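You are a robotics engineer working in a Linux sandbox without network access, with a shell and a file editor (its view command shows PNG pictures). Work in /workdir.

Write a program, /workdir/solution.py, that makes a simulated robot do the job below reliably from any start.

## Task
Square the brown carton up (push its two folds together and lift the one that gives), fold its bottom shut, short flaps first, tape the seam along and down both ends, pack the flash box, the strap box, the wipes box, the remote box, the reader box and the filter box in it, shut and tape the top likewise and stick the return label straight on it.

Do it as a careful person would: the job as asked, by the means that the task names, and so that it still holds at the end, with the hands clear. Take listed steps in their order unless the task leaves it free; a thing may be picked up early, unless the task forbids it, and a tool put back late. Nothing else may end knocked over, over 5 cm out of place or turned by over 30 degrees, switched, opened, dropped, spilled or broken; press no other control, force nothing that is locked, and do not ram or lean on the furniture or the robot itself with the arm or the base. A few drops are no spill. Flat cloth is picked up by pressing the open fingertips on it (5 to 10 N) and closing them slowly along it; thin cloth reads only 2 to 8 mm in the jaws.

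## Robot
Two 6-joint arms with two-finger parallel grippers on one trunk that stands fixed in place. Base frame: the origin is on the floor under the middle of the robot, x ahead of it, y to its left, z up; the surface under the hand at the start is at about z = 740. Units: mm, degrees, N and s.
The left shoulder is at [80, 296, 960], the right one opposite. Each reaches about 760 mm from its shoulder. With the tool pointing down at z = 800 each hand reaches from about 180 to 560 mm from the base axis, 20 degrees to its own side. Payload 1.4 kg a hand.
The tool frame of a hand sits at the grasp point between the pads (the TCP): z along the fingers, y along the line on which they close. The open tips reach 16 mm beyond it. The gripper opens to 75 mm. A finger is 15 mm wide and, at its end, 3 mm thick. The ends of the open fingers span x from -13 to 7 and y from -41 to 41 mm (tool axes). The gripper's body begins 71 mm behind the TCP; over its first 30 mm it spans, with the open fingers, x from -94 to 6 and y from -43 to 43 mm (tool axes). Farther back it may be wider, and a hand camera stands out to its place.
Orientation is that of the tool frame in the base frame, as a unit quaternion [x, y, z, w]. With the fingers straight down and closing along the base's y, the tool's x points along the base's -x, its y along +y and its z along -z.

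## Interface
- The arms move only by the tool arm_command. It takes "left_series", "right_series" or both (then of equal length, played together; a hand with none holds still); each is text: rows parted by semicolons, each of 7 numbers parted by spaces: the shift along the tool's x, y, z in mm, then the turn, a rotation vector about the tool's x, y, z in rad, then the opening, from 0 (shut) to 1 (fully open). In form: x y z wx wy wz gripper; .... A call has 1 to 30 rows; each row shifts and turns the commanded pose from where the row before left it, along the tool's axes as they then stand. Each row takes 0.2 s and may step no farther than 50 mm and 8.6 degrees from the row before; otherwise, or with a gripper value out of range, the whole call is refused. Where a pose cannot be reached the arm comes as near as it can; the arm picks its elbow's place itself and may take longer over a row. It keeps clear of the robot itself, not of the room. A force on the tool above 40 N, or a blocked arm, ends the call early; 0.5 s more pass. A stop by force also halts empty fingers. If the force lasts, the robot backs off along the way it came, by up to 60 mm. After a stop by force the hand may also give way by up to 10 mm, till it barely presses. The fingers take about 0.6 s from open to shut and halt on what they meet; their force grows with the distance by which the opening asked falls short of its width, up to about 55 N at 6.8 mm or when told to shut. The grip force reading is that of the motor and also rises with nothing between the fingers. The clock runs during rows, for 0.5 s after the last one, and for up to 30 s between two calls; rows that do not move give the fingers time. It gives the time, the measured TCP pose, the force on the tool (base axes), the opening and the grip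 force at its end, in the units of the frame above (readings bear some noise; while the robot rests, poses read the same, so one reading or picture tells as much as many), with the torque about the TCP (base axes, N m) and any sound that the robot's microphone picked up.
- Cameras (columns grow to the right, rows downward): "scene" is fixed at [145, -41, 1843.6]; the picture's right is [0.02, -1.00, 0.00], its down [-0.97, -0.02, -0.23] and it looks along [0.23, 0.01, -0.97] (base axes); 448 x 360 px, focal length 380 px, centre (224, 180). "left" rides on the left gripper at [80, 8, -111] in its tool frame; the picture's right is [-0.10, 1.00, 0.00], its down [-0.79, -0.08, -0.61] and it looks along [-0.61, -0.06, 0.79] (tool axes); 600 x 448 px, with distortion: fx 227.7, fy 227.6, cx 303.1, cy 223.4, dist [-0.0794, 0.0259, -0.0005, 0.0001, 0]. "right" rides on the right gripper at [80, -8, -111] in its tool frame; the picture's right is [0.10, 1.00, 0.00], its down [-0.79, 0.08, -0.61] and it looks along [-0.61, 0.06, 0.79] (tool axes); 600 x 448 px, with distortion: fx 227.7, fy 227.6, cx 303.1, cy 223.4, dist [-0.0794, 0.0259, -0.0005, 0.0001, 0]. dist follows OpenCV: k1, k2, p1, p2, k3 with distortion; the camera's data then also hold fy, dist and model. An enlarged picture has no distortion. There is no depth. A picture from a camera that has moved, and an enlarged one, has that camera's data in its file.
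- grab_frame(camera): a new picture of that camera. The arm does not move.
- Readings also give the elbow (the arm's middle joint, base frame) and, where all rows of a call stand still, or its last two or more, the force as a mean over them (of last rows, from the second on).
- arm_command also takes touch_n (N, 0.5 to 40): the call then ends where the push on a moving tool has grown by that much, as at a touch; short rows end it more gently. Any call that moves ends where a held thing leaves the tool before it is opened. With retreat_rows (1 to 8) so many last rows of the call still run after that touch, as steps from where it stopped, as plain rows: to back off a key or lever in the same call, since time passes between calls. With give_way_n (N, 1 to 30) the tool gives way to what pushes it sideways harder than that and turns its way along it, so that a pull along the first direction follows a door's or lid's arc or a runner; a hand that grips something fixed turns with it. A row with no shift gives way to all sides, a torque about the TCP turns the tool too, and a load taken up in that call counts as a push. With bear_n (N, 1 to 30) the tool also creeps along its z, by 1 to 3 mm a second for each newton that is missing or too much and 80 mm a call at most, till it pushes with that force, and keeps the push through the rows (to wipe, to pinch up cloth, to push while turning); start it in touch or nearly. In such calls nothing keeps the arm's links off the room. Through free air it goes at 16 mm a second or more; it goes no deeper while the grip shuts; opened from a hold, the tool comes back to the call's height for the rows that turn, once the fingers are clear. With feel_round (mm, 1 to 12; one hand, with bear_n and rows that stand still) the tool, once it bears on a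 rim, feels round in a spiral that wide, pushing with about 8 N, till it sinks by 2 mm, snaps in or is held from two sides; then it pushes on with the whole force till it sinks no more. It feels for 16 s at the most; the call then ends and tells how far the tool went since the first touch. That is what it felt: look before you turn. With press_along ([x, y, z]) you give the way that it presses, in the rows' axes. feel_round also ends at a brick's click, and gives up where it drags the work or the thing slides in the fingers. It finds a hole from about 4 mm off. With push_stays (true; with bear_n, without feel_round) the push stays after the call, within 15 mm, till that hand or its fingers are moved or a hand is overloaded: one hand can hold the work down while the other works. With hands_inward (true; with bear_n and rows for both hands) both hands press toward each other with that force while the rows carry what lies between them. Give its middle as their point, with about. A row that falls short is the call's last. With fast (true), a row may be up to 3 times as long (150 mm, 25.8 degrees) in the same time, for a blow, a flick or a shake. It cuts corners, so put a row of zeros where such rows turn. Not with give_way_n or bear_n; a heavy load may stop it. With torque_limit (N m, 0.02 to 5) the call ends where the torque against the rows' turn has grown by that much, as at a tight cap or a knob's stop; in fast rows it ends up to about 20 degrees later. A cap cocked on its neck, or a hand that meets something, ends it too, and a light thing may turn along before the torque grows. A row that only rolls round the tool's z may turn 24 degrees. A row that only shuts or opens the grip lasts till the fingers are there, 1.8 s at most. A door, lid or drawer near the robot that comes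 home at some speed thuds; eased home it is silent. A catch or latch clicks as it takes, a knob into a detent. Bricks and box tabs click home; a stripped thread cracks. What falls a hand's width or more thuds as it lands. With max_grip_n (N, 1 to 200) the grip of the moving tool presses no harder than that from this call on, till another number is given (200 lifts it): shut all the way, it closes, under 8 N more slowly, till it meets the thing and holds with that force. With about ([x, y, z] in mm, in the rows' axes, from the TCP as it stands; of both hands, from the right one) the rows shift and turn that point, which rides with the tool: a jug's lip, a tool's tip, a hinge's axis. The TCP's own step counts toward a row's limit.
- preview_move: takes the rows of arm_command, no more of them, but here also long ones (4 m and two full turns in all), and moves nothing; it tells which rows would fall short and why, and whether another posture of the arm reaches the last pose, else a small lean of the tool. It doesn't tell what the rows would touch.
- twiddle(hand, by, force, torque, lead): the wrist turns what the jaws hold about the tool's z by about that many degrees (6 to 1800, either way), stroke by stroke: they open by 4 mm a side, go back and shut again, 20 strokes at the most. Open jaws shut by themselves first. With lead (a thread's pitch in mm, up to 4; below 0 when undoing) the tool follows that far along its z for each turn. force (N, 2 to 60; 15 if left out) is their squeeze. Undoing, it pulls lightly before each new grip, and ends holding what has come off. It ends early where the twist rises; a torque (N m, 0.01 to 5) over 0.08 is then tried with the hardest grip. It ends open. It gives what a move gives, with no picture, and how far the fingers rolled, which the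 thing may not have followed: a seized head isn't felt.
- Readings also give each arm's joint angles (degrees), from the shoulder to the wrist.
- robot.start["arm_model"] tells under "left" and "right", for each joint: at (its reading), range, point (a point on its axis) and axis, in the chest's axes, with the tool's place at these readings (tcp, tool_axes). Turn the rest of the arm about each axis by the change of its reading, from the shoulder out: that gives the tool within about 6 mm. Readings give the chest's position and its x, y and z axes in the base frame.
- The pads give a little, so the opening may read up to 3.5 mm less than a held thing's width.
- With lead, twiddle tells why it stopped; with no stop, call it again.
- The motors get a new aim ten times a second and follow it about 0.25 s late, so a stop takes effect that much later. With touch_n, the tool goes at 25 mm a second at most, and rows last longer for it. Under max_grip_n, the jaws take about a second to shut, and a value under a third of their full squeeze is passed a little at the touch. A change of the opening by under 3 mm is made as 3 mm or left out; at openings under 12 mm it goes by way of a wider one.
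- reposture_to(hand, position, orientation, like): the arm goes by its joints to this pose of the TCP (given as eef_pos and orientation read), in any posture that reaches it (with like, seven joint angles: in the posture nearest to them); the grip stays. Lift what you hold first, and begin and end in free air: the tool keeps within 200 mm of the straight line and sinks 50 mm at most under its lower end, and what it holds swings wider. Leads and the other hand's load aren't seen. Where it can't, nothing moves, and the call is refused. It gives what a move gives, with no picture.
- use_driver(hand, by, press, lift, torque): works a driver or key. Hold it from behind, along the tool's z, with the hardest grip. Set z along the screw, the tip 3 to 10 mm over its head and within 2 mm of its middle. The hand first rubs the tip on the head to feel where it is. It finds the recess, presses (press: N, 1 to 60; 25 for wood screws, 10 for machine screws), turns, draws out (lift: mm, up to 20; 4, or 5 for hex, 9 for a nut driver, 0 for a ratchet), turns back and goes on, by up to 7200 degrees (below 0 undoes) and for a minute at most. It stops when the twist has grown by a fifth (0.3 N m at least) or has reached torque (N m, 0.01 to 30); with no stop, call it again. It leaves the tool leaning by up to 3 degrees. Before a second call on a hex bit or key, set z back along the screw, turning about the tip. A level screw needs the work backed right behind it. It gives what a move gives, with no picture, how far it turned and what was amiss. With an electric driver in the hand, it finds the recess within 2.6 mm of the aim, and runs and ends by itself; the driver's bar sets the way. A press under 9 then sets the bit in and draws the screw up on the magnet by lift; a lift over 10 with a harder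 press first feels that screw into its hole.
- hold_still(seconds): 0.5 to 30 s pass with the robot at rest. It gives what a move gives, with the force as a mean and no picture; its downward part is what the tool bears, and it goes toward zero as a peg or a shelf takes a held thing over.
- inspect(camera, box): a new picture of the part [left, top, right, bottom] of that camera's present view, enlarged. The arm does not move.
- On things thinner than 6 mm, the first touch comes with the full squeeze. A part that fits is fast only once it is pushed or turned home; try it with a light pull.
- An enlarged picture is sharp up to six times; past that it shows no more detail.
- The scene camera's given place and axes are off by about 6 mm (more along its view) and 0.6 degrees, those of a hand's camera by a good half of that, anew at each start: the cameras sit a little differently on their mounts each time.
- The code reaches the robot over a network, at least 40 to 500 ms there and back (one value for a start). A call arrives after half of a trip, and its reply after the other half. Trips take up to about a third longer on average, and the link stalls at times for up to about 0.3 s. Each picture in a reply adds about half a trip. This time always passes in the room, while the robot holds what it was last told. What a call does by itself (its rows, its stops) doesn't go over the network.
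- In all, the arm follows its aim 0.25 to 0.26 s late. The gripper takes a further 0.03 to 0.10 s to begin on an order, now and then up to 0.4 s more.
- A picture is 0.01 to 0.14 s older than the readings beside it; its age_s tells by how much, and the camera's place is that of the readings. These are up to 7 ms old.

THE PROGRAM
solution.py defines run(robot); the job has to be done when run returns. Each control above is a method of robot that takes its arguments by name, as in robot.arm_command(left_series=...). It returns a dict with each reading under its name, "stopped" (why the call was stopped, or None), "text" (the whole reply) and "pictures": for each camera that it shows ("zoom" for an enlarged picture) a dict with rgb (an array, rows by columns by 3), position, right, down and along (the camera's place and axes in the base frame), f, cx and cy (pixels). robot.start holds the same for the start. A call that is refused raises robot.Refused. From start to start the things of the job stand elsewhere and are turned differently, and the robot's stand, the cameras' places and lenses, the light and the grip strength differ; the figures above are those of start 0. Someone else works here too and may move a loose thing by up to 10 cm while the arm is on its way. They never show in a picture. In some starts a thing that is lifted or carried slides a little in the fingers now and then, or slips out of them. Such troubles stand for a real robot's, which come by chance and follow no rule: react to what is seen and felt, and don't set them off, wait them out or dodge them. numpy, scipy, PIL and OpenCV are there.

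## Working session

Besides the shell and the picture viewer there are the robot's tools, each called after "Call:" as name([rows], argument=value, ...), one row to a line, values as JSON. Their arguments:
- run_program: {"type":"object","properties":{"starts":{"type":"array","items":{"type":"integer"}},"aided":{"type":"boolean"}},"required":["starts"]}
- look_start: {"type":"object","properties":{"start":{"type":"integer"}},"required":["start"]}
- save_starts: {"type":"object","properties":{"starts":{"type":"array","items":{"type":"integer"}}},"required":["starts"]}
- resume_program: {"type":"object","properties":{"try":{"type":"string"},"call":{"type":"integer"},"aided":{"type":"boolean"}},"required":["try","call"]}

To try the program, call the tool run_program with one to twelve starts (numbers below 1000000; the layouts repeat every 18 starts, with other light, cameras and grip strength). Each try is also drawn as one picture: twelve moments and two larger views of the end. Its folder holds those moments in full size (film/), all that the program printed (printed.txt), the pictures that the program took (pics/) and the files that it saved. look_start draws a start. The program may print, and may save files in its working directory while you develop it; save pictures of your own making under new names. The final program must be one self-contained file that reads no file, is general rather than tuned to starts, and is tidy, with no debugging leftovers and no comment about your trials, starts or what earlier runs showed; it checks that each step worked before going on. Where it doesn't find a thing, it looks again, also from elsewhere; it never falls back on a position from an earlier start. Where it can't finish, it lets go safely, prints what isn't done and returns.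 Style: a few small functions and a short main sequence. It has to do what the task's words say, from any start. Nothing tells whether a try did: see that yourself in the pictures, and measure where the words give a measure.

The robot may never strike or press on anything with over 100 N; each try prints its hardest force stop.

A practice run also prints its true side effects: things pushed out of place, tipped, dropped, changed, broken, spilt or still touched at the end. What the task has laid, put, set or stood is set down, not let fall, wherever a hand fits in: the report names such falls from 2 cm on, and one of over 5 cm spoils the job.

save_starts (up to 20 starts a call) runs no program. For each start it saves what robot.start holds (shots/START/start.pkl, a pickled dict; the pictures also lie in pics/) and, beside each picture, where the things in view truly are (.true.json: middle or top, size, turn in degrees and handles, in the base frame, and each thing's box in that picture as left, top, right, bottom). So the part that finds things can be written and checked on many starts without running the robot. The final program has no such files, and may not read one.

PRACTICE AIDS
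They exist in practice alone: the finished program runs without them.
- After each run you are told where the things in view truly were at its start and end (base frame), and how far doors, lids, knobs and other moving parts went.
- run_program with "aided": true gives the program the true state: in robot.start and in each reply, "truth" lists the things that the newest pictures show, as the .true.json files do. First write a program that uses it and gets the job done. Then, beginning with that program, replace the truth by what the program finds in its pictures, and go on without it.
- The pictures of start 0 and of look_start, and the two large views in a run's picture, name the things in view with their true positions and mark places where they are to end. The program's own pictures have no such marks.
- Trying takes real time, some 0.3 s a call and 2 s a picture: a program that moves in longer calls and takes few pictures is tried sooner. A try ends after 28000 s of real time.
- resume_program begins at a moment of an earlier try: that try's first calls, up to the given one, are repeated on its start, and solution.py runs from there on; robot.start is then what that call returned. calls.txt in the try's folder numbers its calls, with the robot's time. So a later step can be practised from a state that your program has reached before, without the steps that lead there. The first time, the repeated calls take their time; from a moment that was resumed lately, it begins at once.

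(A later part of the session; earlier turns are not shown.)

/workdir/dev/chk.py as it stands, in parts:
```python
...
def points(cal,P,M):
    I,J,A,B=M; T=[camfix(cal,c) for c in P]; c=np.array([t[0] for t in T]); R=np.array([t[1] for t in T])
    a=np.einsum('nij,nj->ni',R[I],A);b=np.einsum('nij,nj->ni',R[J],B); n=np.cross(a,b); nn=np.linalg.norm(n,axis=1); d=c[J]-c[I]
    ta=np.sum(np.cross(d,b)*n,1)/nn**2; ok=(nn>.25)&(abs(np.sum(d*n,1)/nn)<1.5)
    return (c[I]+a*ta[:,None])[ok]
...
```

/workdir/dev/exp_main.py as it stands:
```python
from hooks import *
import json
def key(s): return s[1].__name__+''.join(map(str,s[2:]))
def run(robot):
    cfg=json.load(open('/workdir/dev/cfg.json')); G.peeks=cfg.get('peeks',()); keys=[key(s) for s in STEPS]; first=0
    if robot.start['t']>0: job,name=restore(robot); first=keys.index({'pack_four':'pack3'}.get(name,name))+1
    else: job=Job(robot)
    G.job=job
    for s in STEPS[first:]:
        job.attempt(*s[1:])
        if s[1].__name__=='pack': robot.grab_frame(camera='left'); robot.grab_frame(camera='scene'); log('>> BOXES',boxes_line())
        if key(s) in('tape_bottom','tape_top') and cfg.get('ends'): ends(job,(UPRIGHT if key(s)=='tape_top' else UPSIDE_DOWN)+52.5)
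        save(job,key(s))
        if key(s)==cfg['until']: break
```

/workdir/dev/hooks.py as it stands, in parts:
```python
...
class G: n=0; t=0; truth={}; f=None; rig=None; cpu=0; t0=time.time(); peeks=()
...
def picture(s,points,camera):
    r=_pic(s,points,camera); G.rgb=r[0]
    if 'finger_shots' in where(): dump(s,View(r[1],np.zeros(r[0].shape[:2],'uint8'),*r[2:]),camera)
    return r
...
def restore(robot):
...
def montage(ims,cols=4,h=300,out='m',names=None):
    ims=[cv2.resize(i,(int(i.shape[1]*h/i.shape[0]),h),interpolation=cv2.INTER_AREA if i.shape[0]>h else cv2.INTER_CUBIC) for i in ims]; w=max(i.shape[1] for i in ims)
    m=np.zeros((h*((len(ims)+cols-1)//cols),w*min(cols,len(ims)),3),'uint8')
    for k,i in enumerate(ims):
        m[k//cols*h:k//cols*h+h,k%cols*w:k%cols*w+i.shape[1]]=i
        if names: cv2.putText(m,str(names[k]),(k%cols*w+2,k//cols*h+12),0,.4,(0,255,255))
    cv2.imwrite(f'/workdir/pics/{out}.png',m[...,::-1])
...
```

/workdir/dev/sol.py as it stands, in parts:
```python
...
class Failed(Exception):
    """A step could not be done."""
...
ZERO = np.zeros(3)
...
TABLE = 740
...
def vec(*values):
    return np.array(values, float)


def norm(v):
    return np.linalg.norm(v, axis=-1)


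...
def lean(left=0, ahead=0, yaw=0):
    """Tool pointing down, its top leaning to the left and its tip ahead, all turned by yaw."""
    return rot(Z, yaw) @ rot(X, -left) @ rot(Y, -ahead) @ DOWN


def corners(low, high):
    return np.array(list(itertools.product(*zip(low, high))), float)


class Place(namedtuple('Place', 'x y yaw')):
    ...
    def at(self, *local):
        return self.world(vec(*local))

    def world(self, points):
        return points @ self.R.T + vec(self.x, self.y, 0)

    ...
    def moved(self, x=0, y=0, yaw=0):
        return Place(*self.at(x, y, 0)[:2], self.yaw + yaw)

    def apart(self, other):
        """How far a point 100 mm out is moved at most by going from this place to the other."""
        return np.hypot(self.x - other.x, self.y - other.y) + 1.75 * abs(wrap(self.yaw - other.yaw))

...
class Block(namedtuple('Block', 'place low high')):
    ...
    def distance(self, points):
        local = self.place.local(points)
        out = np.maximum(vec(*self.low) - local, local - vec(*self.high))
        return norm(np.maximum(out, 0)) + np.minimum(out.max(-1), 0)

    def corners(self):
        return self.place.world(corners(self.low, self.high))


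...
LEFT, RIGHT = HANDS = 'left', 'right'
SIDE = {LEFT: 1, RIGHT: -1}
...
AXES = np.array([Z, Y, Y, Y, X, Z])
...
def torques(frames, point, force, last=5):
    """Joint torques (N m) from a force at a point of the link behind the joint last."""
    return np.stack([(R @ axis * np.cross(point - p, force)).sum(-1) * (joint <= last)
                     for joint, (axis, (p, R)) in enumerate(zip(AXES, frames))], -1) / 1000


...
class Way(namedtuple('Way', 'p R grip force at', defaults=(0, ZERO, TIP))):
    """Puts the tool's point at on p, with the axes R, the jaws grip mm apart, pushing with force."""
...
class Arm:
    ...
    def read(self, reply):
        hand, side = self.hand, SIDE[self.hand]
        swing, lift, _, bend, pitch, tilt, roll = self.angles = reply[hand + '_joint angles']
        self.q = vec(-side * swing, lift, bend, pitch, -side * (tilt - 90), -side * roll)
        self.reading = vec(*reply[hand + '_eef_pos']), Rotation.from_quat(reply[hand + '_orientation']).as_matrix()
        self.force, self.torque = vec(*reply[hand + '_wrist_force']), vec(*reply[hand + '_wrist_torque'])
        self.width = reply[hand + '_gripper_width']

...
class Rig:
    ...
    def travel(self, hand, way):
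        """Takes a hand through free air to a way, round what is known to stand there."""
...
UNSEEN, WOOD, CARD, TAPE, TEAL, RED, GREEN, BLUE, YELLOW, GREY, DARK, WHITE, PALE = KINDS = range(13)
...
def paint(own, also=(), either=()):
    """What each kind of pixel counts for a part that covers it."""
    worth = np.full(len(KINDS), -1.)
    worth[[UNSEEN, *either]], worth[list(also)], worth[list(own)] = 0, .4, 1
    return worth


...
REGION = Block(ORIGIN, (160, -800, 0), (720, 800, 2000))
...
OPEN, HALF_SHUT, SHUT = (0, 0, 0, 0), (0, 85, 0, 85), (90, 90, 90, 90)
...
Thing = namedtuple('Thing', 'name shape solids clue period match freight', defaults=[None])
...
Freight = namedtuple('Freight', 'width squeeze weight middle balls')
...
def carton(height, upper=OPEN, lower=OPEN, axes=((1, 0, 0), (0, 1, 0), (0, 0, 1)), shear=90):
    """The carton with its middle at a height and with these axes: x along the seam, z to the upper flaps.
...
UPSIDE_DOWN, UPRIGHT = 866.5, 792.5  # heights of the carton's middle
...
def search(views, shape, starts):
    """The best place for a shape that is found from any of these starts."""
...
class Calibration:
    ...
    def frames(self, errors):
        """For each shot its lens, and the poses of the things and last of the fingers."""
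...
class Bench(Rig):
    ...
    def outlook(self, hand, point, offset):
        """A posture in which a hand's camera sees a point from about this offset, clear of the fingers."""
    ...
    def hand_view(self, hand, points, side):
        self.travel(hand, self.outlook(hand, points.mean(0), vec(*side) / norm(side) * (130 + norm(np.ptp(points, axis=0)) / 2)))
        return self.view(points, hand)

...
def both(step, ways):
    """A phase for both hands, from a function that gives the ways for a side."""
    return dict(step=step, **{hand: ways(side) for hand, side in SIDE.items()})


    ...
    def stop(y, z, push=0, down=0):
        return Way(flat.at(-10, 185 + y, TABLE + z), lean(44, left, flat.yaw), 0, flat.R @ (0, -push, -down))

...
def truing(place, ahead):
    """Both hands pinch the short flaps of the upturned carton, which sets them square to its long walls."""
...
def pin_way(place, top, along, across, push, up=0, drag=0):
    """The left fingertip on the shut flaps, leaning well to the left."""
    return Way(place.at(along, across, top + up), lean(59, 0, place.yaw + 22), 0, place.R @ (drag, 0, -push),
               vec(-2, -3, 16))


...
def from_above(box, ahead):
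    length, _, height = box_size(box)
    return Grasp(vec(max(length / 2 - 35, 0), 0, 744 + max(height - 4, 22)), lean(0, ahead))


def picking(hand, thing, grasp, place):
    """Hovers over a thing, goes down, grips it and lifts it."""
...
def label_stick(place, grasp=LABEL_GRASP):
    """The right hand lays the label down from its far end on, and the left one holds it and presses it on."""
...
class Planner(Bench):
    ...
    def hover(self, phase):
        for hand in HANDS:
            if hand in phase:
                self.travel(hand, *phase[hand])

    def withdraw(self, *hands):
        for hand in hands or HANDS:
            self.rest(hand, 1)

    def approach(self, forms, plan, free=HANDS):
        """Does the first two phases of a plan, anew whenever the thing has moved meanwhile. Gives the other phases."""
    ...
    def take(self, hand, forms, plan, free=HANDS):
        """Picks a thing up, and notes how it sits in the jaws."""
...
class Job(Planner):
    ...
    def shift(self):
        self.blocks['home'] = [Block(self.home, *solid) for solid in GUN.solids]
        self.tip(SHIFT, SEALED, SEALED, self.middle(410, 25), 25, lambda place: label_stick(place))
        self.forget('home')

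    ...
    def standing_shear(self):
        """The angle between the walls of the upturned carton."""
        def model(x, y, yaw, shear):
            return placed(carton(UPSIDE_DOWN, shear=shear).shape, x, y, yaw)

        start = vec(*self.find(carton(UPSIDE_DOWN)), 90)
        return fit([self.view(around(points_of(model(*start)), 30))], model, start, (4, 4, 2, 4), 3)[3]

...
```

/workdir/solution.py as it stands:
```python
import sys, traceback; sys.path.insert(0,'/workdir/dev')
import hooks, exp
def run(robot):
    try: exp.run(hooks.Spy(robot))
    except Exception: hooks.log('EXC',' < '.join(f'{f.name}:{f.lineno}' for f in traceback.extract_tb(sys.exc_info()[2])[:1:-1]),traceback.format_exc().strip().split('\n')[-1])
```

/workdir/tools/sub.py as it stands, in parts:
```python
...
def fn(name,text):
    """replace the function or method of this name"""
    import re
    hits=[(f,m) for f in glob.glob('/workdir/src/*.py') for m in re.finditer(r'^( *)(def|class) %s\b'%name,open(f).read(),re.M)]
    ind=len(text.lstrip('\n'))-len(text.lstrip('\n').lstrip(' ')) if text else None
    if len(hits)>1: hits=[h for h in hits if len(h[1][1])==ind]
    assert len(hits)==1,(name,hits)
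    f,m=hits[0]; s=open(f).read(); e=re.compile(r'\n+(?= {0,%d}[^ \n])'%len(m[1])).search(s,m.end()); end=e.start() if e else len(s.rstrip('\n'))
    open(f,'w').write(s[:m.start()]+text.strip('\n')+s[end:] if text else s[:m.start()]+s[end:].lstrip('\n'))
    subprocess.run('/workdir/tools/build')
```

```bash
cd /workdir; tools/ed <<'E'
sub(('''        shear = self.standing_shear()
        if abs(shear - 90) > 3:
            self.do(*self.approach([carton(UPSIDE_DOWN, shear=shear)], lambda place, ahead=45: truing(place, ahead)))
            self.withdraw()
            if abs(self.standing_shear() - 90) > 4.5:
                raise Failed('the carton is out of square')
''','''        twist = 0
        for _ in range(4):
            shear = self.standing_shear()
            if abs(shear - 90) <= 3.5:
                return
            twist += (90 - shear) / 2
            self.do(*self.approach([carton(UPSIDE_DOWN, shear=shear)],
                                   lambda place, ahead=45: truing(place, twist, ahead)))
            self.withdraw()
        raise Failed('the carton is out of square')
'''))
fn('truing','''def truing(place, twist, ahead):
    """Both hands pinch the upturned carton's short flaps, which sets them twist beyond square to the long walls."""
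    def pinch(up, grip):
        return both(10, lambda side: [Way(frame.at(0, side * 110, UPSIDE_DOWN + 108 + up),
                                          lean(0, ahead, frame.yaw + twist), grip, ZERO, ZERO)])

    frame = place.moved(yaw=90)
    return pinch(60, 50), pinch(0, 50), pinch(0, 0), pinch(0, 50), pinch(60, 50)
''')
E
cat src/3_see.py | sed -n '1,/^def fit/p'; cat src/5_calib.py; W=260 V=xxx tools/ll 2>/dev/null | head -0; grep -n -B3 -A12 'blocked' runs/129_start27/log.txt | sed 's/  */ /g; s/ q\[[^]]*\]//' | cut -c1-200 | head -30
```

```text
# ---------------------------------------------------------------- seeing

class Lens(namedtuple('Lens', 'position axes f centre size')):
    """A pinhole camera; the columns of axes are the picture's right, its down and the line of sight."""

    @staticmethod
    def of(picture, tool=None):
        """A picture's lens, in the base frame or in that of a tool with this pose."""
        axes = np.column_stack([picture['right'], picture['down'], picture['along']])
        lens = Lens(vec(*picture['position']), Rotation.from_matrix(axes).as_matrix(), picture['f'],
                    vec(picture['cx'], picture['cy']), vec(*picture['rgb'].shape[1::-1]))
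        return lens.carried(-tool[0] @ tool[1], tool[1].T) if tool else lens

    def depth(self, points):
        return (points - self.position) @ self.axes[:, 2]

    def project(self, points):
        local = (points - self.position) @ self.axes
        return self.centre + self.f * local[..., :2] / np.maximum(local[..., 2:], 20)

    def lift(self, pixels, height):
        """The points at a height that are seen at these pixels."""
        flat = (np.asarray(pixels) - self.centre) / self.f
        rays = flat @ self.axes[:, :2].T + self.axes[:, 2]
        return self.position + rays * (height - self.position[2]) / rays[..., 2:]

    def carried(self, p, R):
        return self._replace(position=p + R @ self.position, axes=R @ self.axes)

    def nudged(self, error):
        return self._replace(position=self.position + error[:3], axes=turned(error[3:]) @ self.axes)


def hidden(eye, points, middles, radii):
    """Tells for each point whether one of the balls lies between it and the eye."""
    rays = points - eye
    far = norm(rays)[..., None]
    along = np.clip((rays / far) @ (middles - eye).T, 0, far)
    return (norm(eye + along[..., None] * (rays / far)[..., None, :] - middles) < radii).any(-1)



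UNSEEN, WOOD, CARD, TAPE, TEAL, RED, GREEN, BLUE, YELLOW, GREY, DARK, WHITE, PALE = KINDS = range(13)
TINTS = [(WOOD, 0, 0), (CARD, .12, .15), (TAPE, .28, .42), (TAPE, .36, .8), (TEAL, -.4, -.14), (PALE, -.24, -.12),
         (RED, .42, -.12), (RED, .8, -.05), (GREEN, -.6, .2), (GREEN, -.3, .05), (BLUE, -.6, -.65), (BLUE, -.28, -.4),
         (YELLOW, .1, 1.1), (YELLOW, .03, .6), (GREY, -.08, -.16)]  # log red/green, log green/blue, against the table's
SHADES = {WOOD: 0, CARD: -.45, TEAL: -.8}  # log brightness against the table's


def tones(rgb):
    """Log brightness and tint of each pixel."""
    logs = np.log(cv2.GaussianBlur(rgb.astype(np.float32), (0, 0), .8) + 3)
    return logs.mean(-1), -np.diff(logs, axis=-1)


def table_pixels(lens):
    """Tells which pixels show the middle of the table, or what lies on it."""
    points = lens.lift(np.indices(lens.size.astype(int)).T + .5, TABLE)
    return (lens.depth(points) > 0) & (abs(points[..., :2] - (580, 50)) < (230, 520)).all(-1)


def wood_tint(rgb, lens):
    """The table's tint in a camera: the commonest one round that of pale wood."""
    tints, middle = tones(rgb)[1][table_pixels(lens)], vec(.09, .18)
    for reach in (.15, .1, .06, .06, .04, .04):
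        middle = np.median([middle, *tints[norm(tints - middle) < reach][::20]], 0)
    return middle


def sort_pixels(rgb, lens, wood):
    """The kind of stuff that each pixel shows."""
    light, tint = tones(rgb)
    known = np.array(TINTS, np.float32)
    kinds = known[norm(tint[..., None, :] - (known[:, 1:] + wood)).argmin(-1), 0].astype(np.uint8)
    for region in (table_pixels(lens), True):
        levels = np.concatenate([light[region & (kinds == kind)] - shade for kind, shade in SHADES.items()])
        if len(levels) > 10000:
            break
    light = light - np.percentile(levels if len(levels) else light, 65)
    kinds[(kinds == GREY) & (light > -.3)] = WHITE
    kinds[np.isin(kinds, (GREY, WOOD)) & (light < -.8) | np.isin(kinds, (TEAL, PALE)) & (light < -1.5)] = DARK
    return kinds


def blank(kinds, lens, middles, radii):
    """Marks as unseen what may be one of these balls."""
    cover = np.zeros_like(kinds)
    for middle, radius in zip(middles, radii):
        if lens.depth(middle) > radius:
            size = lens.f * (radius / lens.depth(middle) + .012)
            cv2.circle(cover, lens.project(middle).astype(int).tolist(), int(size), 1, -1)
    kinds[(cover > 0) & np.isin(kinds, (GREY, DARK, WHITE))] = UNSEEN


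def paint(own, also=(), either=()):
    """What each kind of pixel counts for a part that covers it."""
    worth = np.full(len(KINDS), -1.)
    worth[[UNSEEN, *either]], worth[list(also)], worth[list(own)] = 0, .4, 1
    return worth


def solid(shape):
    """The parts of a shape that stand for stuff, and not for empty room round it."""
    return [(points, worth) for points, worth in shape if worth.max() > 0]


def halo(low, high, kinds):
    """A part for room that has to be empty of these kinds."""
    return corners(low, high), paint([], either=set(KINDS) - set(kinds))


def posed(shape, p, R):
    return [(p + points @ R.T, worth) for points, worth in shape]


class View(namedtuple('View', 'lens kinds given scale')):
    """A sorted picture. A shape is a list of convex parts (points, paint), of which the later ones hide the earlier."""

    @staticmethod
    def of(rgb, lens, given, scale, wood):
        return View(lens, sort_pixels(rgb, lens, wood), given, scale)

    def drawn(self, shape):
        canvas = np.zeros_like(self.kinds)
        for number, (points, _) in enumerate(shape, 1):
            outline = cv2.convexHull((16 * self.lens.project(points) - 8).astype(np.int32))
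            cv2.fillConvexPoly(canvas, outline, number, shift=4)
        return canvas

    def areas(self, shape):
        """The area, in square mm, of each kind of stuff that each part covers."""
        bins = [len(shape) + 1, len(KINDS)]
        counts = cv2.calcHist([self.drawn(shape), self.kinds], [0, 1], None, bins, [0, bins[0], 0, bins[1]])[1:]
        return counts * self.scale ** 2

    def score(self, shape):
        return (self.areas(shape) * [worth for _, worth in shape]).sum()

    def match(self, shape):
        """How well the visible part of a shape agrees with the picture, from -1 to 1."""
        return self.score(shape) / (self.areas(solid(shape))[:, 1:].sum() + 20)

    def seen(self, shape):
        """The share of a shape that is neither hidden nor outside the picture."""
        lens, shape = self.lens, solid(shape)
        wide = self._replace(lens=lens._replace(f=lens.f / 4, centre=(lens.centre + 1.5 * lens.size) / 4))
        return min(((self.drawn(shape) > 0) & (self.kinds > 0)).sum() / (16 * (wide.drawn(shape) > 0).sum() + 1), 1)

    def marks(self, shape, pose, reach):
        """Rows of a point on a shape's outline, the pixel near it that shows this edge, and the edge's normal."""
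        canvas, rows = self.drawn(posed(shape, *pose)), []
        for points, worth in shape:
            pixels = self.lens.project(pose[0] + points @ pose[1].T)
            ring = cv2.convexHull(pixels.astype(np.float32), returnPoints=False)[:, 0]
            for a, b in zip(ring, np.roll(ring, -1)):
                count, line = int(min(norm(points[b] - points[a]) / 2.5, 6) + .5), pixels[b] - pixels[a]
                for u in (np.arange(count) + .5) / max(count, 1):
                    at, normal = points[a] + u * (points[b] - points[a]), vec(line[1], -line[0]) / (norm(line) + 1e-9)
                    pixel = self.edge(pose[0] + pose[1] @ at, normal, worth, reach, canvas)
                    rows += [] if pixel is None else [(*at, *pixel, *normal)]
        return np.array(rows)

    def edge(self, point, normal, worth, reach, canvas):
        """The pixel within reach of a point, along the normal, where a part ends against a light ground."""
        span = int(reach * self.lens.f / max(self.lens.depth(point), 60)) + 4
        pixels = self.lens.project(point) + np.arange(-span, span, .5)[:, None] * normal
        if self.lens.depth(point) < 60 or (pixels < 0).any() or (pixels >= self.lens.size).any():
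            return None
        column, row = pixels.astype(int).T
        kinds = self.kinds[row, column]
        inside, outside = worth[kinds] == 1, (worth[kinds] < 0) & (kinds != DARK) & (kinds != GREY)
        gain = np.cumsum(1. * inside - outside)
        best = np.flatnonzero(gain == gain.max())
        k = int(best.mean())
        if canvas[row[2 * span + 6], column[2 * span + 6]] or np.ptp(best) > 4 or not 5 < k < len(gain) - 6:
            return None
        clean = inside[max(k - 10, 0):k - 1].mean() > .8 and outside[k + 2:k + 12].mean() > .8
        return pixels[k] + normal / 4 if clean else None

    def blobs(self, kinds, height, least):
        """Where the patches of these kinds lie that are larger than least, if they are at this height."""
        _, _, stats, middles = cv2.connectedComponentsWithStats(np.isin(self.kinds, kinds).astype(np.uint8))
        points = self.lens.lift(middles[1:] + .5, height)
        areas = stats[1:, cv2.CC_STAT_AREA] * (norm(points - self.lens.position) / self.lens.f) ** 2
        return [points[k] for k in np.argsort(-areas) if areas[k] > least and REGION.distance(points[k]) < 0]


REGION = Block(ORIGIN, (160, -800, 0), (720, 800, 2000))


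def climb(worth, start, steps, halvings=4):
    """Seeks the numbers for which worth is greatest, by steps that grow ever shorter."""
    x, moves = vec(*start), np.diag(vec(*steps))
    best = worth(x)
    for _ in range(halvings + 1):
        for _ in range(12):
            before = x
            for move in (*moves, *-moves, None):
                trial = x + (x - before if move is None else move)
                if (value := worth(trial)) > best:
                    x, best = trial, value
            if x is before:
                break
        moves = moves / 2
    return x


def fit(views, model, start, steps, halvings=4, spread=np.inf):


# ---------------------------------------------------------------- calibration

Shot = namedtuple('Shot', 'camera hand q width view')  # hand: the one whose fingers are shown, if any
ERROR_SIZES = vec(5, 5, 8, .5, .5, .5, *2 * (.7, .7, .7, 2.5, 2.5, 2.5, 3, 3, 3, .3, .3, .3, 10, 5, 5))


class Calibration:
    """Finds the errors of the scene camera, the joints and the hands' cameras from outlines in pictures."""

    def __init__(self, shots, things, places):
        self.shots, self.shapes, self.places = shots, [thing.shape for thing in things], np.array(places)
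        self.sizes = np.r_[ERROR_SIZES, np.full(self.places.size, 50)]
        self.errors, self.sightings = np.zeros(len(self.sizes)), []

    @staticmethod
    def split(errors):
        """The scene camera's error, and for each hand its joints' offsets, its camera's error and its base."""
        return errors[:6], {hand: (row[:6], row[6:12], SHOULDER[hand] + row[12:])
                            for hand, row in zip(HANDS, errors[6:36].reshape(2, -1))}

    def frames(self, errors):
        """For each shot its lens, and the poses of the things and last of the fingers."""
        scene, arms = self.split(errors)
        things = [(vec(x, y, 0), rot(Z, yaw)) for x, y, yaw in self.places + errors[36:].reshape(-1, 3)]
        tools = {hand: zip(*forward(np.array([s.q for s in self.shots if s.hand == hand]) + offsets, base))
                 for hand, (offsets, _, base) in arms.items()}
        for shot in self.shots:
            tool, lens = shot.hand and next(tools[shot.hand]), shot.view.given
            yield (lens.nudged(arms[shot.hand][1]).carried(*tool) if shot.camera in HANDS else lens.nudged(scene),
                   things + [tool])

    def gather(self, reach):
        """Pairs points on the outlines with pixels; without a reach, only those of the fingers in the scene."""
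        self.sightings = []
        for number, (shot, (lens, poses)) in enumerate(zip(self.shots, self.frames(self.errors))):
            view, found = shot.view._replace(lens=lens), {}
            if shot.hand and (reach or shot.camera == 'scene'):
                pose = poses[-1] if reach else self.seek_fingers(view, shot.width, *poses[-1])
                found[-1] = view.marks(fingers(shot.width), pose, .4 * (reach or 10))
            if reach and not (shot.hand and shot.camera == 'scene'):
                found.update({k: view.marks(shape, poses[k], reach) for k, shape in enumerate(self.shapes)})
            self.sightings += [(number, body, marks) for body, marks in found.items() if len(marks) > 2]

    @staticmethod
    def seek_fingers(view, width, p, R):
        room = [halo((-25, side * (width / 2 - 12), -2), (18, side * (width / 2 + 16), 28), (DARK, GREY))
                for side in (1, -1)]
        shape, shifts = room + fingers(width), itertools.product(range(-40, 41, 4), range(-40, 41, 4), [0])
        return max((p + view.lens.axes @ shift for shift in shifts), key=lambda p: view.score(posed(shape, p, R))), R

    def misses(self, errors):
        frames, misses = list(self.frames(errors)), []
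        for number, body, marks in self.sightings:
            lens, (p, R) = frames[number][0], frames[number][1][body]
            points = p + marks[:, :3] @ R.T
            misses.append(((lens.project(points) - marks[:, 3:5]) * marks[:, 5:]).sum(1) * lens.depth(points) / lens.f)
        return np.concatenate(misses)

    def costs(self, errors):
        """Misses that count for less the farther out they are and the more of them one outline has."""
        weights = np.concatenate([np.full(len(marks), 6 / len(marks)) for *_, marks in self.sightings])
        misses = self.misses(errors)
        return np.r_[np.sign(misses) * np.sqrt(weights * np.log1p(misses ** 2 / 4.5)), errors / self.sizes]

    def solve(self):
        for reach in (0, 20, 10, 6, 6):
            self.gather(reach)
            if len(self.sightings) < 8:
                raise Failed('the cameras do not show the fingers')
            self.errors = least_squares(self.costs, self.errors, x_scale=self.sizes, max_nfev=7).x
        return np.median(abs(self.misses(self.errors)))
231-#316 t=623.2 tape_bottom/seal l p[466.7 52.5 914.6] e[-3.9 2.7 -4.4] F[4.2 -1. 21.5] w0.0 {'heard': 'rip, rip'} 
232-#316 t=623.2 tape_bottom/seal r p[368.7 31.8 875. ] e[10.8 -7.1 12. ] F[-7.2 3. -3.1] w21.8 
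233-#317 t=626.0 tape_bottom/seal r p[369.7 32.2 869.7] e[11.8 -6.7 6.7] F[-7.8 2.9 -4.2] w22.0 {'heard': 'snap'} 
234:#318 t=628.3 tape_bottom/seal l p[469. 49.3 927.1] e[0. 0. -0.] F[-0.4 0.2 -0.1] w0.0 stopped in row 5 (right hand): the arm was blocked; the commanded pose 
235:#318 t=628.3 tape_bottom/seal r p[257.6 88.2 1002.6] e[0. 0. -0.] F[-0.3 0.5 -3.1] w22.0 stopped in row 5 (right hand): the arm was blocked; the commanded pose 
236-#319 t=630.9 tape_bottom/seal l p[470.4 51.6 919. ] e[-0.1 1.8 -0. ] F[0.2 0.2 12.6] w0.0 
237-#319 t=630.9 tape_bottom/seal r p[338.4 56.3 874.4] e[-2.2 10.8 3.4] F[-0.1 0.5 -4.5] w22.0 
238-#320 t=633.7 tape_bottom/seal l p[489.8 105.6 981.7] e[-1.9 -0.3 -7.3] F[-3.7 -1.4 0.1] w0.0 
239-#320 t=633.7 tape_bottom/seal r p[328.6 57.7 973.4] e[-2.7 8.7 4.4] F[0. 0.2 -4.2] w21.8 
240-#321 t=637.9 withdraw/rest/travel l p[161.3 494.4 981.9] e[-2.5 0.8 9.4] F[0.4 -0.2 -0.6] w0.0 
241-#323 t=646.1 lay_gun/lay/travel r p[434.9 -517.1 840.7] e[ 6.5 9.2 -10.1] F[-0.6 0.1 -4.8] w21.8 
242-#324 t=647.2 lay_gun/lay/travel r p[406.8 -533.6 819.4] e[ 5.6 7.4 -10. ] F[1.3 -2. -3.5] w21.8 
243-GRASP@328 tape gun [-1. -0. 0.5] [-0. 1.1 -0. ] true-was [18.2 3. -5.4] true-now [17.9 2.2 -5.2] tilt 0 age 0
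244-#329 t=653.2 seal/lay_gun/lay r p[405.4 -536.6 754.8] e[-0.2 -5.9 3.1] F[1. -1.8 -3.2] w21.8 
245-#330 t=654.1 seal/lay_gun/lay r p[406.4 -537.8 754.2] e[0.7 -7.1 5.5] F[0.3 -0.1 4.1] w21.8 
246-#331 t=655.3 seal/lay_gun/lay r p[405.3 -536.4 751.9] e[-0.4 -5.7 3.3] F[-0.4 -0.2 0. ] w59.7 
247-#332 t=657.7 seal/lay_gun/lay r p[397.5 -541.8 822.6] e[-3.2 0.4 -6. ] F[0.1 0.8 -0.8] w59.7 
```

View /workdir/start0/pics/000_scene.png

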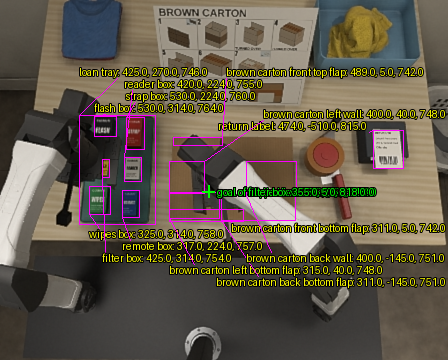

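```bash
cd /workdir/dev; cat > exp.py <<'E'
from hooks import *
def run(robot):
    job,name=restore(robot); G.job=job
    P=job.places['leaflet']; pts=P.world(corners((0,-210,742),(134,210,1005)))
    job.picture(pts,'scene'); cv2.imwrite('leaf_s.png',G.rgb[...,::-1])
    pts=P.world(corners((0,-210,742),(100,0,900)))
    job.hand_view(RIGHT,pts,(-1,0,.7)); cv2.imwrite('leaf_r.png',G.rgb[...,::-1])
E
```

```text
(no output)
```

Call:
resume_program(try="129_start49", call=220, aided=true)

```text
start 49: the program ran to its end; ended at 379 s after 4 calls; force stops 0; side effects: none; picture: runs/133_start49/film.png
truly, at the start (base frame, mm): brown carton middle [394.0, 127.0, 742.0], turned -93.0 degrees; flash box middle [515.0, 416.0, 764.0], turned -91.0 degrees; brown carton inside top [350.0, 129.0, 818.0], turned -93.0 degrees; strap box middle [514.0, 326.0, 760.0], turned -91.0 degrees; wipes box middle [310.0, 419.0, 758.0], turned -91.0 degrees; remote box middle [301.0, 329.0, 757.0], turned -91.0 degrees; reader box middle [404.0, 328.0, 755.0], turned -91.0 degrees; filter box middle [410.0, 418.0, 754.0], turned -91.0 degrees; return label middle [513.0, -462.0, 815.0], turned -56.0 degrees; brown carton back bottom flap middle [297.0, -18.0, 751.0], turned to 0.0 degrees (shut 90.0, open 0.0); brown carton back wall middle [386.0, -23.0, 751.0], turned to 178.0 degrees (shut 90.0, open 0.0); brown carton front bottom flap middle [305.0, 132.0, 742.0], turned to 0.0 degrees (shut 90.0, open 0.0); brown carton left bottom flap middle [311.0, 167.0, 748.0], turned to 0.0 degrees (shut 90.0, open 0.0); loan tray middle [410.0, 374.0, 746.0], turned -91.0 degrees; brown carton left wall middle [396.0, 162.0, 748.0], turned to 2.0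 degrees (shut 90.0, open 0.0); brown carton back top flap middle [474.0, -28.0, 751.0], turned to 0.0 degrees (shut 90.0, open 0.0)
truly, at the end (base frame, mm): brown carton middle [228.0, 75.0, 866.0], turned -81.0 degrees; flash box middle [515.0, 416.0, 764.0], turned -91.0 degrees; brown carton inside top [303.0, 87.0, 911.0], turned -81.0 degrees; strap box middle [514.0, 326.0, 760.0], turned -91.0 degrees; wipes box middle [310.0, 419.0, 758.0], turned -91.0 degrees; remote box middle [301.0, 329.0, 757.0], turned -91.0 degrees; reader box middle [404.0, 328.0, 755.0], turned -91.0 degrees; filter box middle [410.0, 418.0, 754.0], turned -91.0 degrees; carton leaflet middle [775.0, 21.0, 873.0], turned -89.0 degrees; brown carton left bottom flap middle [287.0, 187.0, 951.0], turned to 0.0 degrees (shut 90.0, open 0.0); brown carton back bottom flap middle [381.0, 78.0, 955.0], turned to 0.0 degrees (shut 90.0, open 0.0); brown carton left wall middle [287.0, 187.0, 866.0], turned to 81.7 degrees (shut 90.0, open 0.0); brown carton right bottom flap middle [322.0, -34.0, 951.0], turned to 0.1 degrees (shut 90.0, open 0.0); brown carton back wall middle [381.0, 78.0, 866.0], turned to 98.3 degrees (shut 90.0, open 0.0); brown carton right wall middle [322.0, -34.0, 866.0], turned to 81.7 degrees (shut 90.0, open 0.0); loan tray middle [410.0, 374.0, 746.0], turned -91.0 degrees
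truly, parts that move: brown carton back bottom flap turns from 90 (shut) to 0 (open) degrees: 0 at the start, 0 to 0 on the way, 0 at the end; brown carton back wall turns from 90 (shut) to 0 (open) degrees: 178 at the start, 98.3 to 178 on the way, 98.3 at the end; brown carton front bottom flap turns from 90 (shut) to 0 (open) degrees: 0 at the start, 0 to 0.1 on the way, 0.1 at the end; brown carton left bottom flap turns from 90 (shut) to 0 (open) degrees: 0 at the start, 0 to 0 on the way, 0 at the end; brown carton left wall turns from 90 (shut) to 0 (open) degrees: 2 at the start, 2 to 81.7 on the way, 81.7 at the end; brown carton back top flap turns from 90 (shut) to 0 (open) degrees: 0 at the start, 0 to 0 on the way, 0 at the end; brown carton left top flap turns from 90 (shut) to 0 (open) degrees: 0 at the start, 0 to 0 on the way, 0 at the end; brown carton right bottom flap turns from 90 (shut) to 0 (open) degrees: 0.1 at the start, 0.1 to 0.1 on the way, 0.1 at the end
```

```bash
cd /workdir/dev; cp exp_main.py exp.py; python3 -c "
from hooks import *
d=sorted(glob.glob('/workdir/runs/1*_start49'))[-1]
montage([cv2.imread(d+'/leaf_%s.png'%k)[...,::-1] for k in 'sr'],2,620)"
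```

```text
(no output)
```

View /workdir/pics/m.png

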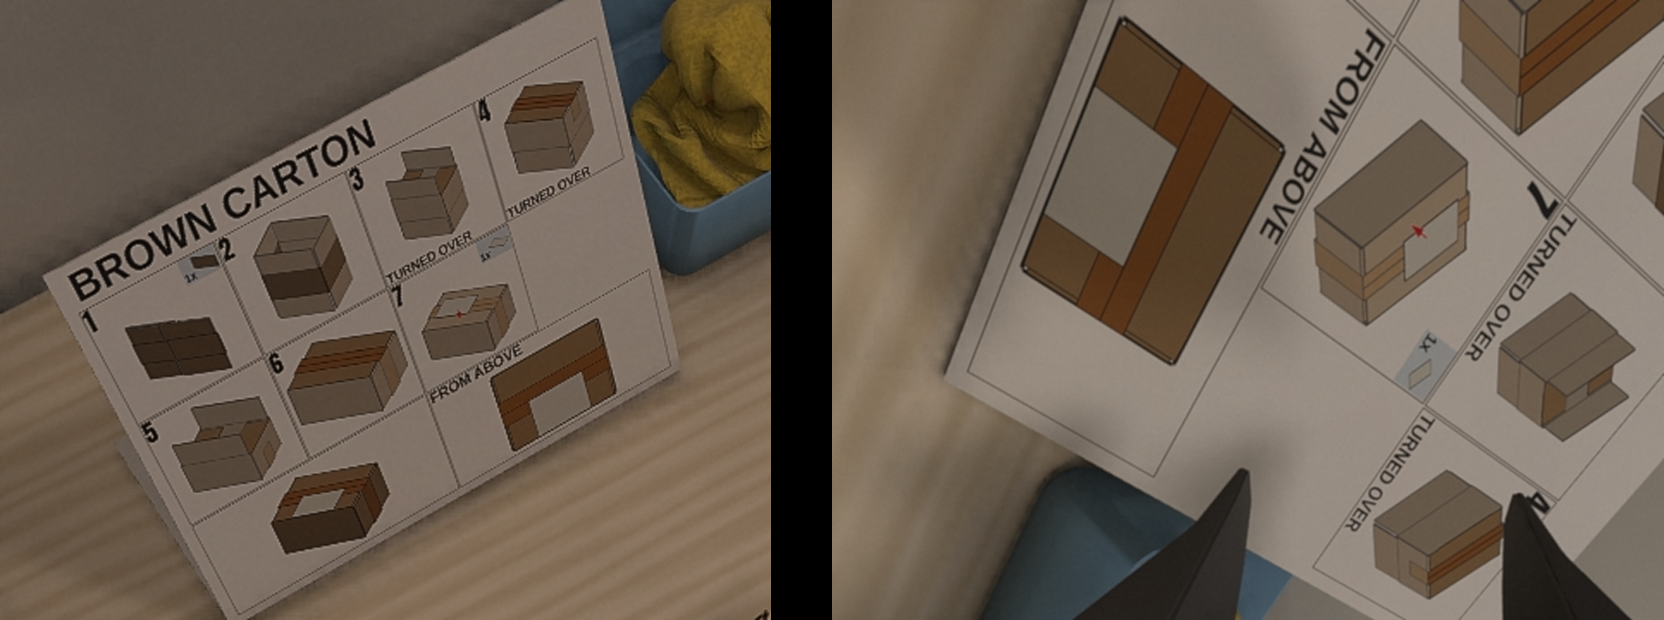

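```bash
cd /workdir; cat tools/build; awk 'length>120{print FILENAME":"FNR": "length": "$0}' src/*.py; python3 - <<'E'
import re,ast,collections
s=open('/workdir/dev/sol.py').read(); t=ast.parse(s)
words=collections.Counter(re.findall(r'[A-Za-z_]\w*',re.sub(r'#.*|""".*?"""','',s)))
print([w for w,c in words.items() if c==1 and (w.isupper() or re.search(r'(def|class) '+w+r'\b|self\.'+w+r'\b',s))])
for f in ast.walk(t):
    if isinstance(f,ast.FunctionDef):
        names=[n for n in ast.walk(f) if isinstance(n,ast.Name)]
        st={n.id for n in names if isinstance(n.ctx,ast.Store)}|{a.arg for a in f.args.args}; ld={n.id for n in names if isinstance(n.ctx,ast.Load)}
        u=st-ld-{'_','self'}
        if u: print(f.name,u)
print(len(re.findall(r'\n\n\n\n',s)))
E
```

```text
#!/bin/bash
cd /workdir; cat src/[0-9]*.py > dev/sol.py
src/2_rig.py:30: 122:         load = torques(frames, frames[-1][0], self.force) + [R @ axis @ self.torque for axis, (_, R) in zip(AXES, frames)]
src/2_rig.py:188: 122:         """Least distance from an arm in the postures q to the obstacles and the other arm; fingertips may come nearer."""
src/4_things.py:34: 122:                  Freight(width - .5, 25, 1, level * Z, vec(*((x * (length / 2 - 16), 0, level, 22) for x in (-1, 0, 1)))))
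src/4_things.py:86: 121:                             (corners((-40, -210, TABLE), (-2, 210, TABLE)), 3 * paint([], either=set(KINDS) - {WHITE}))],
src/4_things.py:95: 124: STUCK_LABEL = Thing('label', [(corners((-57, -38, 846), (57, 38, 846)), PAPER)], [], ((WHITE,), (0, 0, 846), 1500), 180, .6)
src/6_bench.py:40: 129:         self.travel(hand, self.outlook(hand, points.mean(0), vec(*side) / norm(side) * (130 + norm(np.ptp(points, axis=0)) / 2)))
src/6_bench.py:162: 121:                 & (sight[:, 2] < .8) & (p[:, 2] < 1000) & (REGION.distance(ahead) < -60) & (SIDE[hand] * p[:, 1] > -130))
src/7_plans.py:37: 122:             dict(step=8, left=[stop(14, 8), stop(18, 30), stop(8, 30, 3), stop(8 - SLIDE, 30, 6), stop(8 - SLIDE, 30, 3)],
src/7_plans.py:124: 122:             {hand: [*(pinch(place.toward(end, k / 8), 3, 0) for k in range(9)), pinch(end, 0, 0)], 'step': 10, 'turn': 4},
src/7_plans.py:174: 121:     return tuple(dict(step=8, left=[pin_way(place, hinge + 2, -40, -14, *stop)]) for stop in ((0, 90), (0, 20), (12, 0)))
src/7_plans.py:275: 130: # a box's place across the carton's far half, the floor under it, and how far the hand leans ahead to take it, to set it and aside
src/7_plans.py:290: 125:                 for early, share, z in ((5, 0, 985), (6, 0, 865), (5, .3, 832), (0, 1, max(level + 12, 812)), (0, 1, level))]
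src/8_planner.py:99: 123:             if place.apart(before) < 25 and all(norm(self.arms[hand].aim.tcp - hover[hand][0].tcp) < 30 for hand in hands):
src/9_job.py:55: 122:         guesses = [Place(place.x + x, place.y + y, yaw).moved(-90) for x in (-50, 0, 60, 130, 220) for y in (-140, -70, 0)
src/9_job.py:201: 123:         self.take(LEFT, forms, lambda place, ahead=berth.take: picking(LEFT, forms[0], from_above(forms[0], ahead), place))
src/9_job.py:313: 121:                     lambda place, ahead=20: short_flaps(place.moved(yaw=-180), UPRIGHT + 46.5, {1: 100, -1: 145}, ahead))
['N', 'CC_STAT_AREA', 'A', 'run']
calibrate {'attempt'}
1
```

```bash
cd /workdir; tools/ed <<'E'
sub(('''        load = torques(frames, frames[-1][0], self.force) + [R @ axis @ self.torque for axis, (_, R) in zip(AXES, frames)]
''','''        twist = [R @ axis @ self.torque for axis, (_, R) in zip(AXES, frames)]
        load = torques(frames, frames[-1][0], self.force) + twist
'''),
('Least distance from an arm in the postures q to the obstacles and the other arm; fingertips may come nearer.','Least distance from an arm in the postures q to obstacles and the other arm; fingertips may come nearer.'),
('''    return Thing(name + ' box', shape, [(low, high)], (kinds, (0, 0, high[2]), 500), 90 if length == width else 180, .6,
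                 Freight(width - .5, 25, 1, level * Z, vec(*((x * (length / 2 - 16), 0, level, 22) for x in (-1, 0, 1)))))
''','''    cover = vec(*((x * (length / 2 - 16), 0, level, 22) for x in (-1, 0, 1)))
    return Thing(name + ' box', shape, [(low, high)], (kinds, (0, 0, high[2]), 500), 90 if length == width else 180, .6,
                 Freight(width - .5, 25, 1, level * Z, cover))
'''),
('''                            (corners((-40, -210, TABLE), (-2, 210, TABLE)), 3 * paint([], either=set(KINDS) - {WHITE}))],
''','''                            (corners((-40, -210, TABLE), (-2, 210, TABLE)),
                             3 * paint([], either=set(KINDS) - {WHITE}))],
'''),
('''PAPER)], [], ((WHITE,), (0, 0, 846), 1500), 180, .6)''','''PAPER)], [],
                    ((WHITE,), (0, 0, 846), 1500), 180, .6)'''),
('''        self.travel(hand, self.outlook(hand, points.mean(0), vec(*side) / norm(side) * (130 + norm(np.ptp(points, axis=0)) / 2)))
''','''        distance = 130 + norm(np.ptp(points, axis=0)) / 2
        self.travel(hand, self.outlook(hand, points.mean(0), vec(*side) / norm(side) * distance))
'''),
('''                & (sight[:, 2] < .8) & (p[:, 2] < 1000) & (REGION.distance(ahead) < -60) & (SIDE[hand] * p[:, 1] > -130))
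''','''                & (sight[:, 2] < .8) & (REGION.distance(ahead) < -60)
                & (p[:, 2] < 1000) & (SIDE[hand] * p[:, 1] > -130))
'''),
('''            dict(step=8, left=[stop(14, 8), stop(18, 30),''','''            dict(step=8,
                 left=[stop(14, 8), stop(18, 30),'''),
('''pinch(end, 0, 0)], 'step': 10, 'turn': 4},''','''pinch(end, 0, 0)],
             'step': 10, 'turn': 4},'''),
('''    return tuple(dict(step=8, left=[pin_way(place, hinge + 2, -40, -14, *stop)]) for stop in ((0, 90), (0, 20), (12, 0)))
''','''    return [dict(step=8, left=[pin_way(place, hinge + 2, -40, -14, *stop)]) for stop in ((0, 90), (0, 20), (12, 0))]
'''),
("# a box's place across the carton's far half, the floor under it, and how far the hand leans ahead to take it, to set it and aside",
 "# a box's place across the carton's far half and the floor under it; how far the hand leans ahead to take it,\n# and ahead and aside to set it down"),
('''        return [Way(place.at(min(4 + 1.6 * ahead + early, farthest), berth.across * share, z),
''','''        stops = (5, 0, 985), (6, 0, 865), (5, .3, 832), (0, 1, max(level + 12, 812)), (0, 1, level)
        return [Way(place.at(min(4 + 1.6 * ahead + early, farthest), berth.across * share, z),
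'''),
('''                    ZERO, ZERO)
                for early, share, z in ((5, 0, 985), (6, 0, 865), (5, .3, 832), (0, 1, max(level + 12, 812)), (0, 1, level))]
''','''                    ZERO, ZERO) for early, share, z in stops]
'''),
('''            if place.apart(before) < 25 and all(norm(self.arms[hand].aim.tcp - hover[hand][0].tcp) < 30 for hand in hands):
''','''            off = max(norm(self.arms[hand].aim.tcp - hover[hand][0].tcp) for hand in hands)
            if place.apart(before) < 25 and off < 30:
'''),
('''.moved(-90) for x in (-50, 0, 60, 130, 220) for y in (-140, -70, 0)
                   for yaw in''','''.moved(-90)
                   for x in (-50, 0, 60, 130, 220) for y in (-140, -70, 0) for yaw in'''),
('''        self.take(LEFT, forms, lambda place, ahead=berth.take: picking(LEFT, forms[0], from_above(forms[0], ahead), place))
''','''        box = forms[0]
        self.take(LEFT, forms, lambda place, ahead=berth.take: picking(LEFT, box, from_above(box, ahead), place))
'''),
("UPRIGHT + 46.5, {1: 100, -1: 145}, ahead)","UPRIGHT + 46.5, TOP_FOLDS, ahead)"),
("(UPRIGHT, SHUT, {1: 100, -1: 145})","(UPRIGHT, SHUT, TOP_FOLDS)"),
("UPSIDE_DOWN + 46.5, {1: 138, -1: 138}, ahead)","UPSIDE_DOWN + 46.5, BOTTOM_FOLDS, ahead)"),
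("(UPSIDE_DOWN, OPEN, {1: 138, -1: 138})","(UPSIDE_DOWN, OPEN, BOTTOM_FOLDS)"),
("SHEARS = 0, 20, 28, 36, 48, 60, 72, 90\n","SHEARS = 0, 20, 28, 36, 48, 60, 72, 90\nBOTTOM_FOLDS, TOP_FOLDS = {1: 138, -1: 138}, {1: 100, -1: 145}  # how deep the left and the right short flap can go\n"),
("for attempt in range(2):","for _ in range(2):"),
(".any(-1)\n\n\n\nUNSEEN",".any(-1)\n\n\nUNSEEN"),
("lambda place: label_stick(place))","label_stick_plan)") if False else ("def shift(self):","def shift(self):"),
)
E
awk 'length>120{print FILENAME":"FNR": "length}' dev/sol.py; grep -n -B3 '^# -----' dev/sol.py | cut -c1-40 | head -50; python3 -m pycodestyle --max-line-length=120 dev/sol.py 2>&1 | head; cp solution.py dev/stub.py; cp dev/sol.py solution.py; python3 -c "import solution"
```

```text
18-    """A step could not be done."""
19-
20-
21:# -----------------------------------
--
118-        return self.place.world(corn
119-
120-
121:# ----------------------------------
--
239-Load = namedtuple('Load', 'weight mi
240-
241-
242:# ----------------------------------
--
507-            blank(view.kinds, view.l
508-        return view
509-
510:# ----------------------------------
--
722-    return climb(worth, start, steps
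723-
724-
725:# ----------------------------------
--
856-    return corners(points.min(0) - v
857-
858-
859:# ----------------------------------
--
929-        return np.median(abs(self.mi
930-
931-
932:# ----------------------------------
--
1133-        del self.blocks['unknown']
1134-
1135-
1136:# ---------------------------------
--
1475-            dict(step=8, left=[dab(
1476-
1477-
1478:# ---------------------------------
--
1638-        self.withdraw()
1639-
1640-
1641:# ---------------------------------
python3.13: No module named pycodestyle
```

```bash
cd /workdir; sed -i '1i\\' src/3_see.py; head -3 src/3_see.py | cut -c1-30; tools/build; cp dev/sol.py solution.py; python3 -c "import solution"; cp solution.py dev/v1.py
```

```text
# ----------------------------
```

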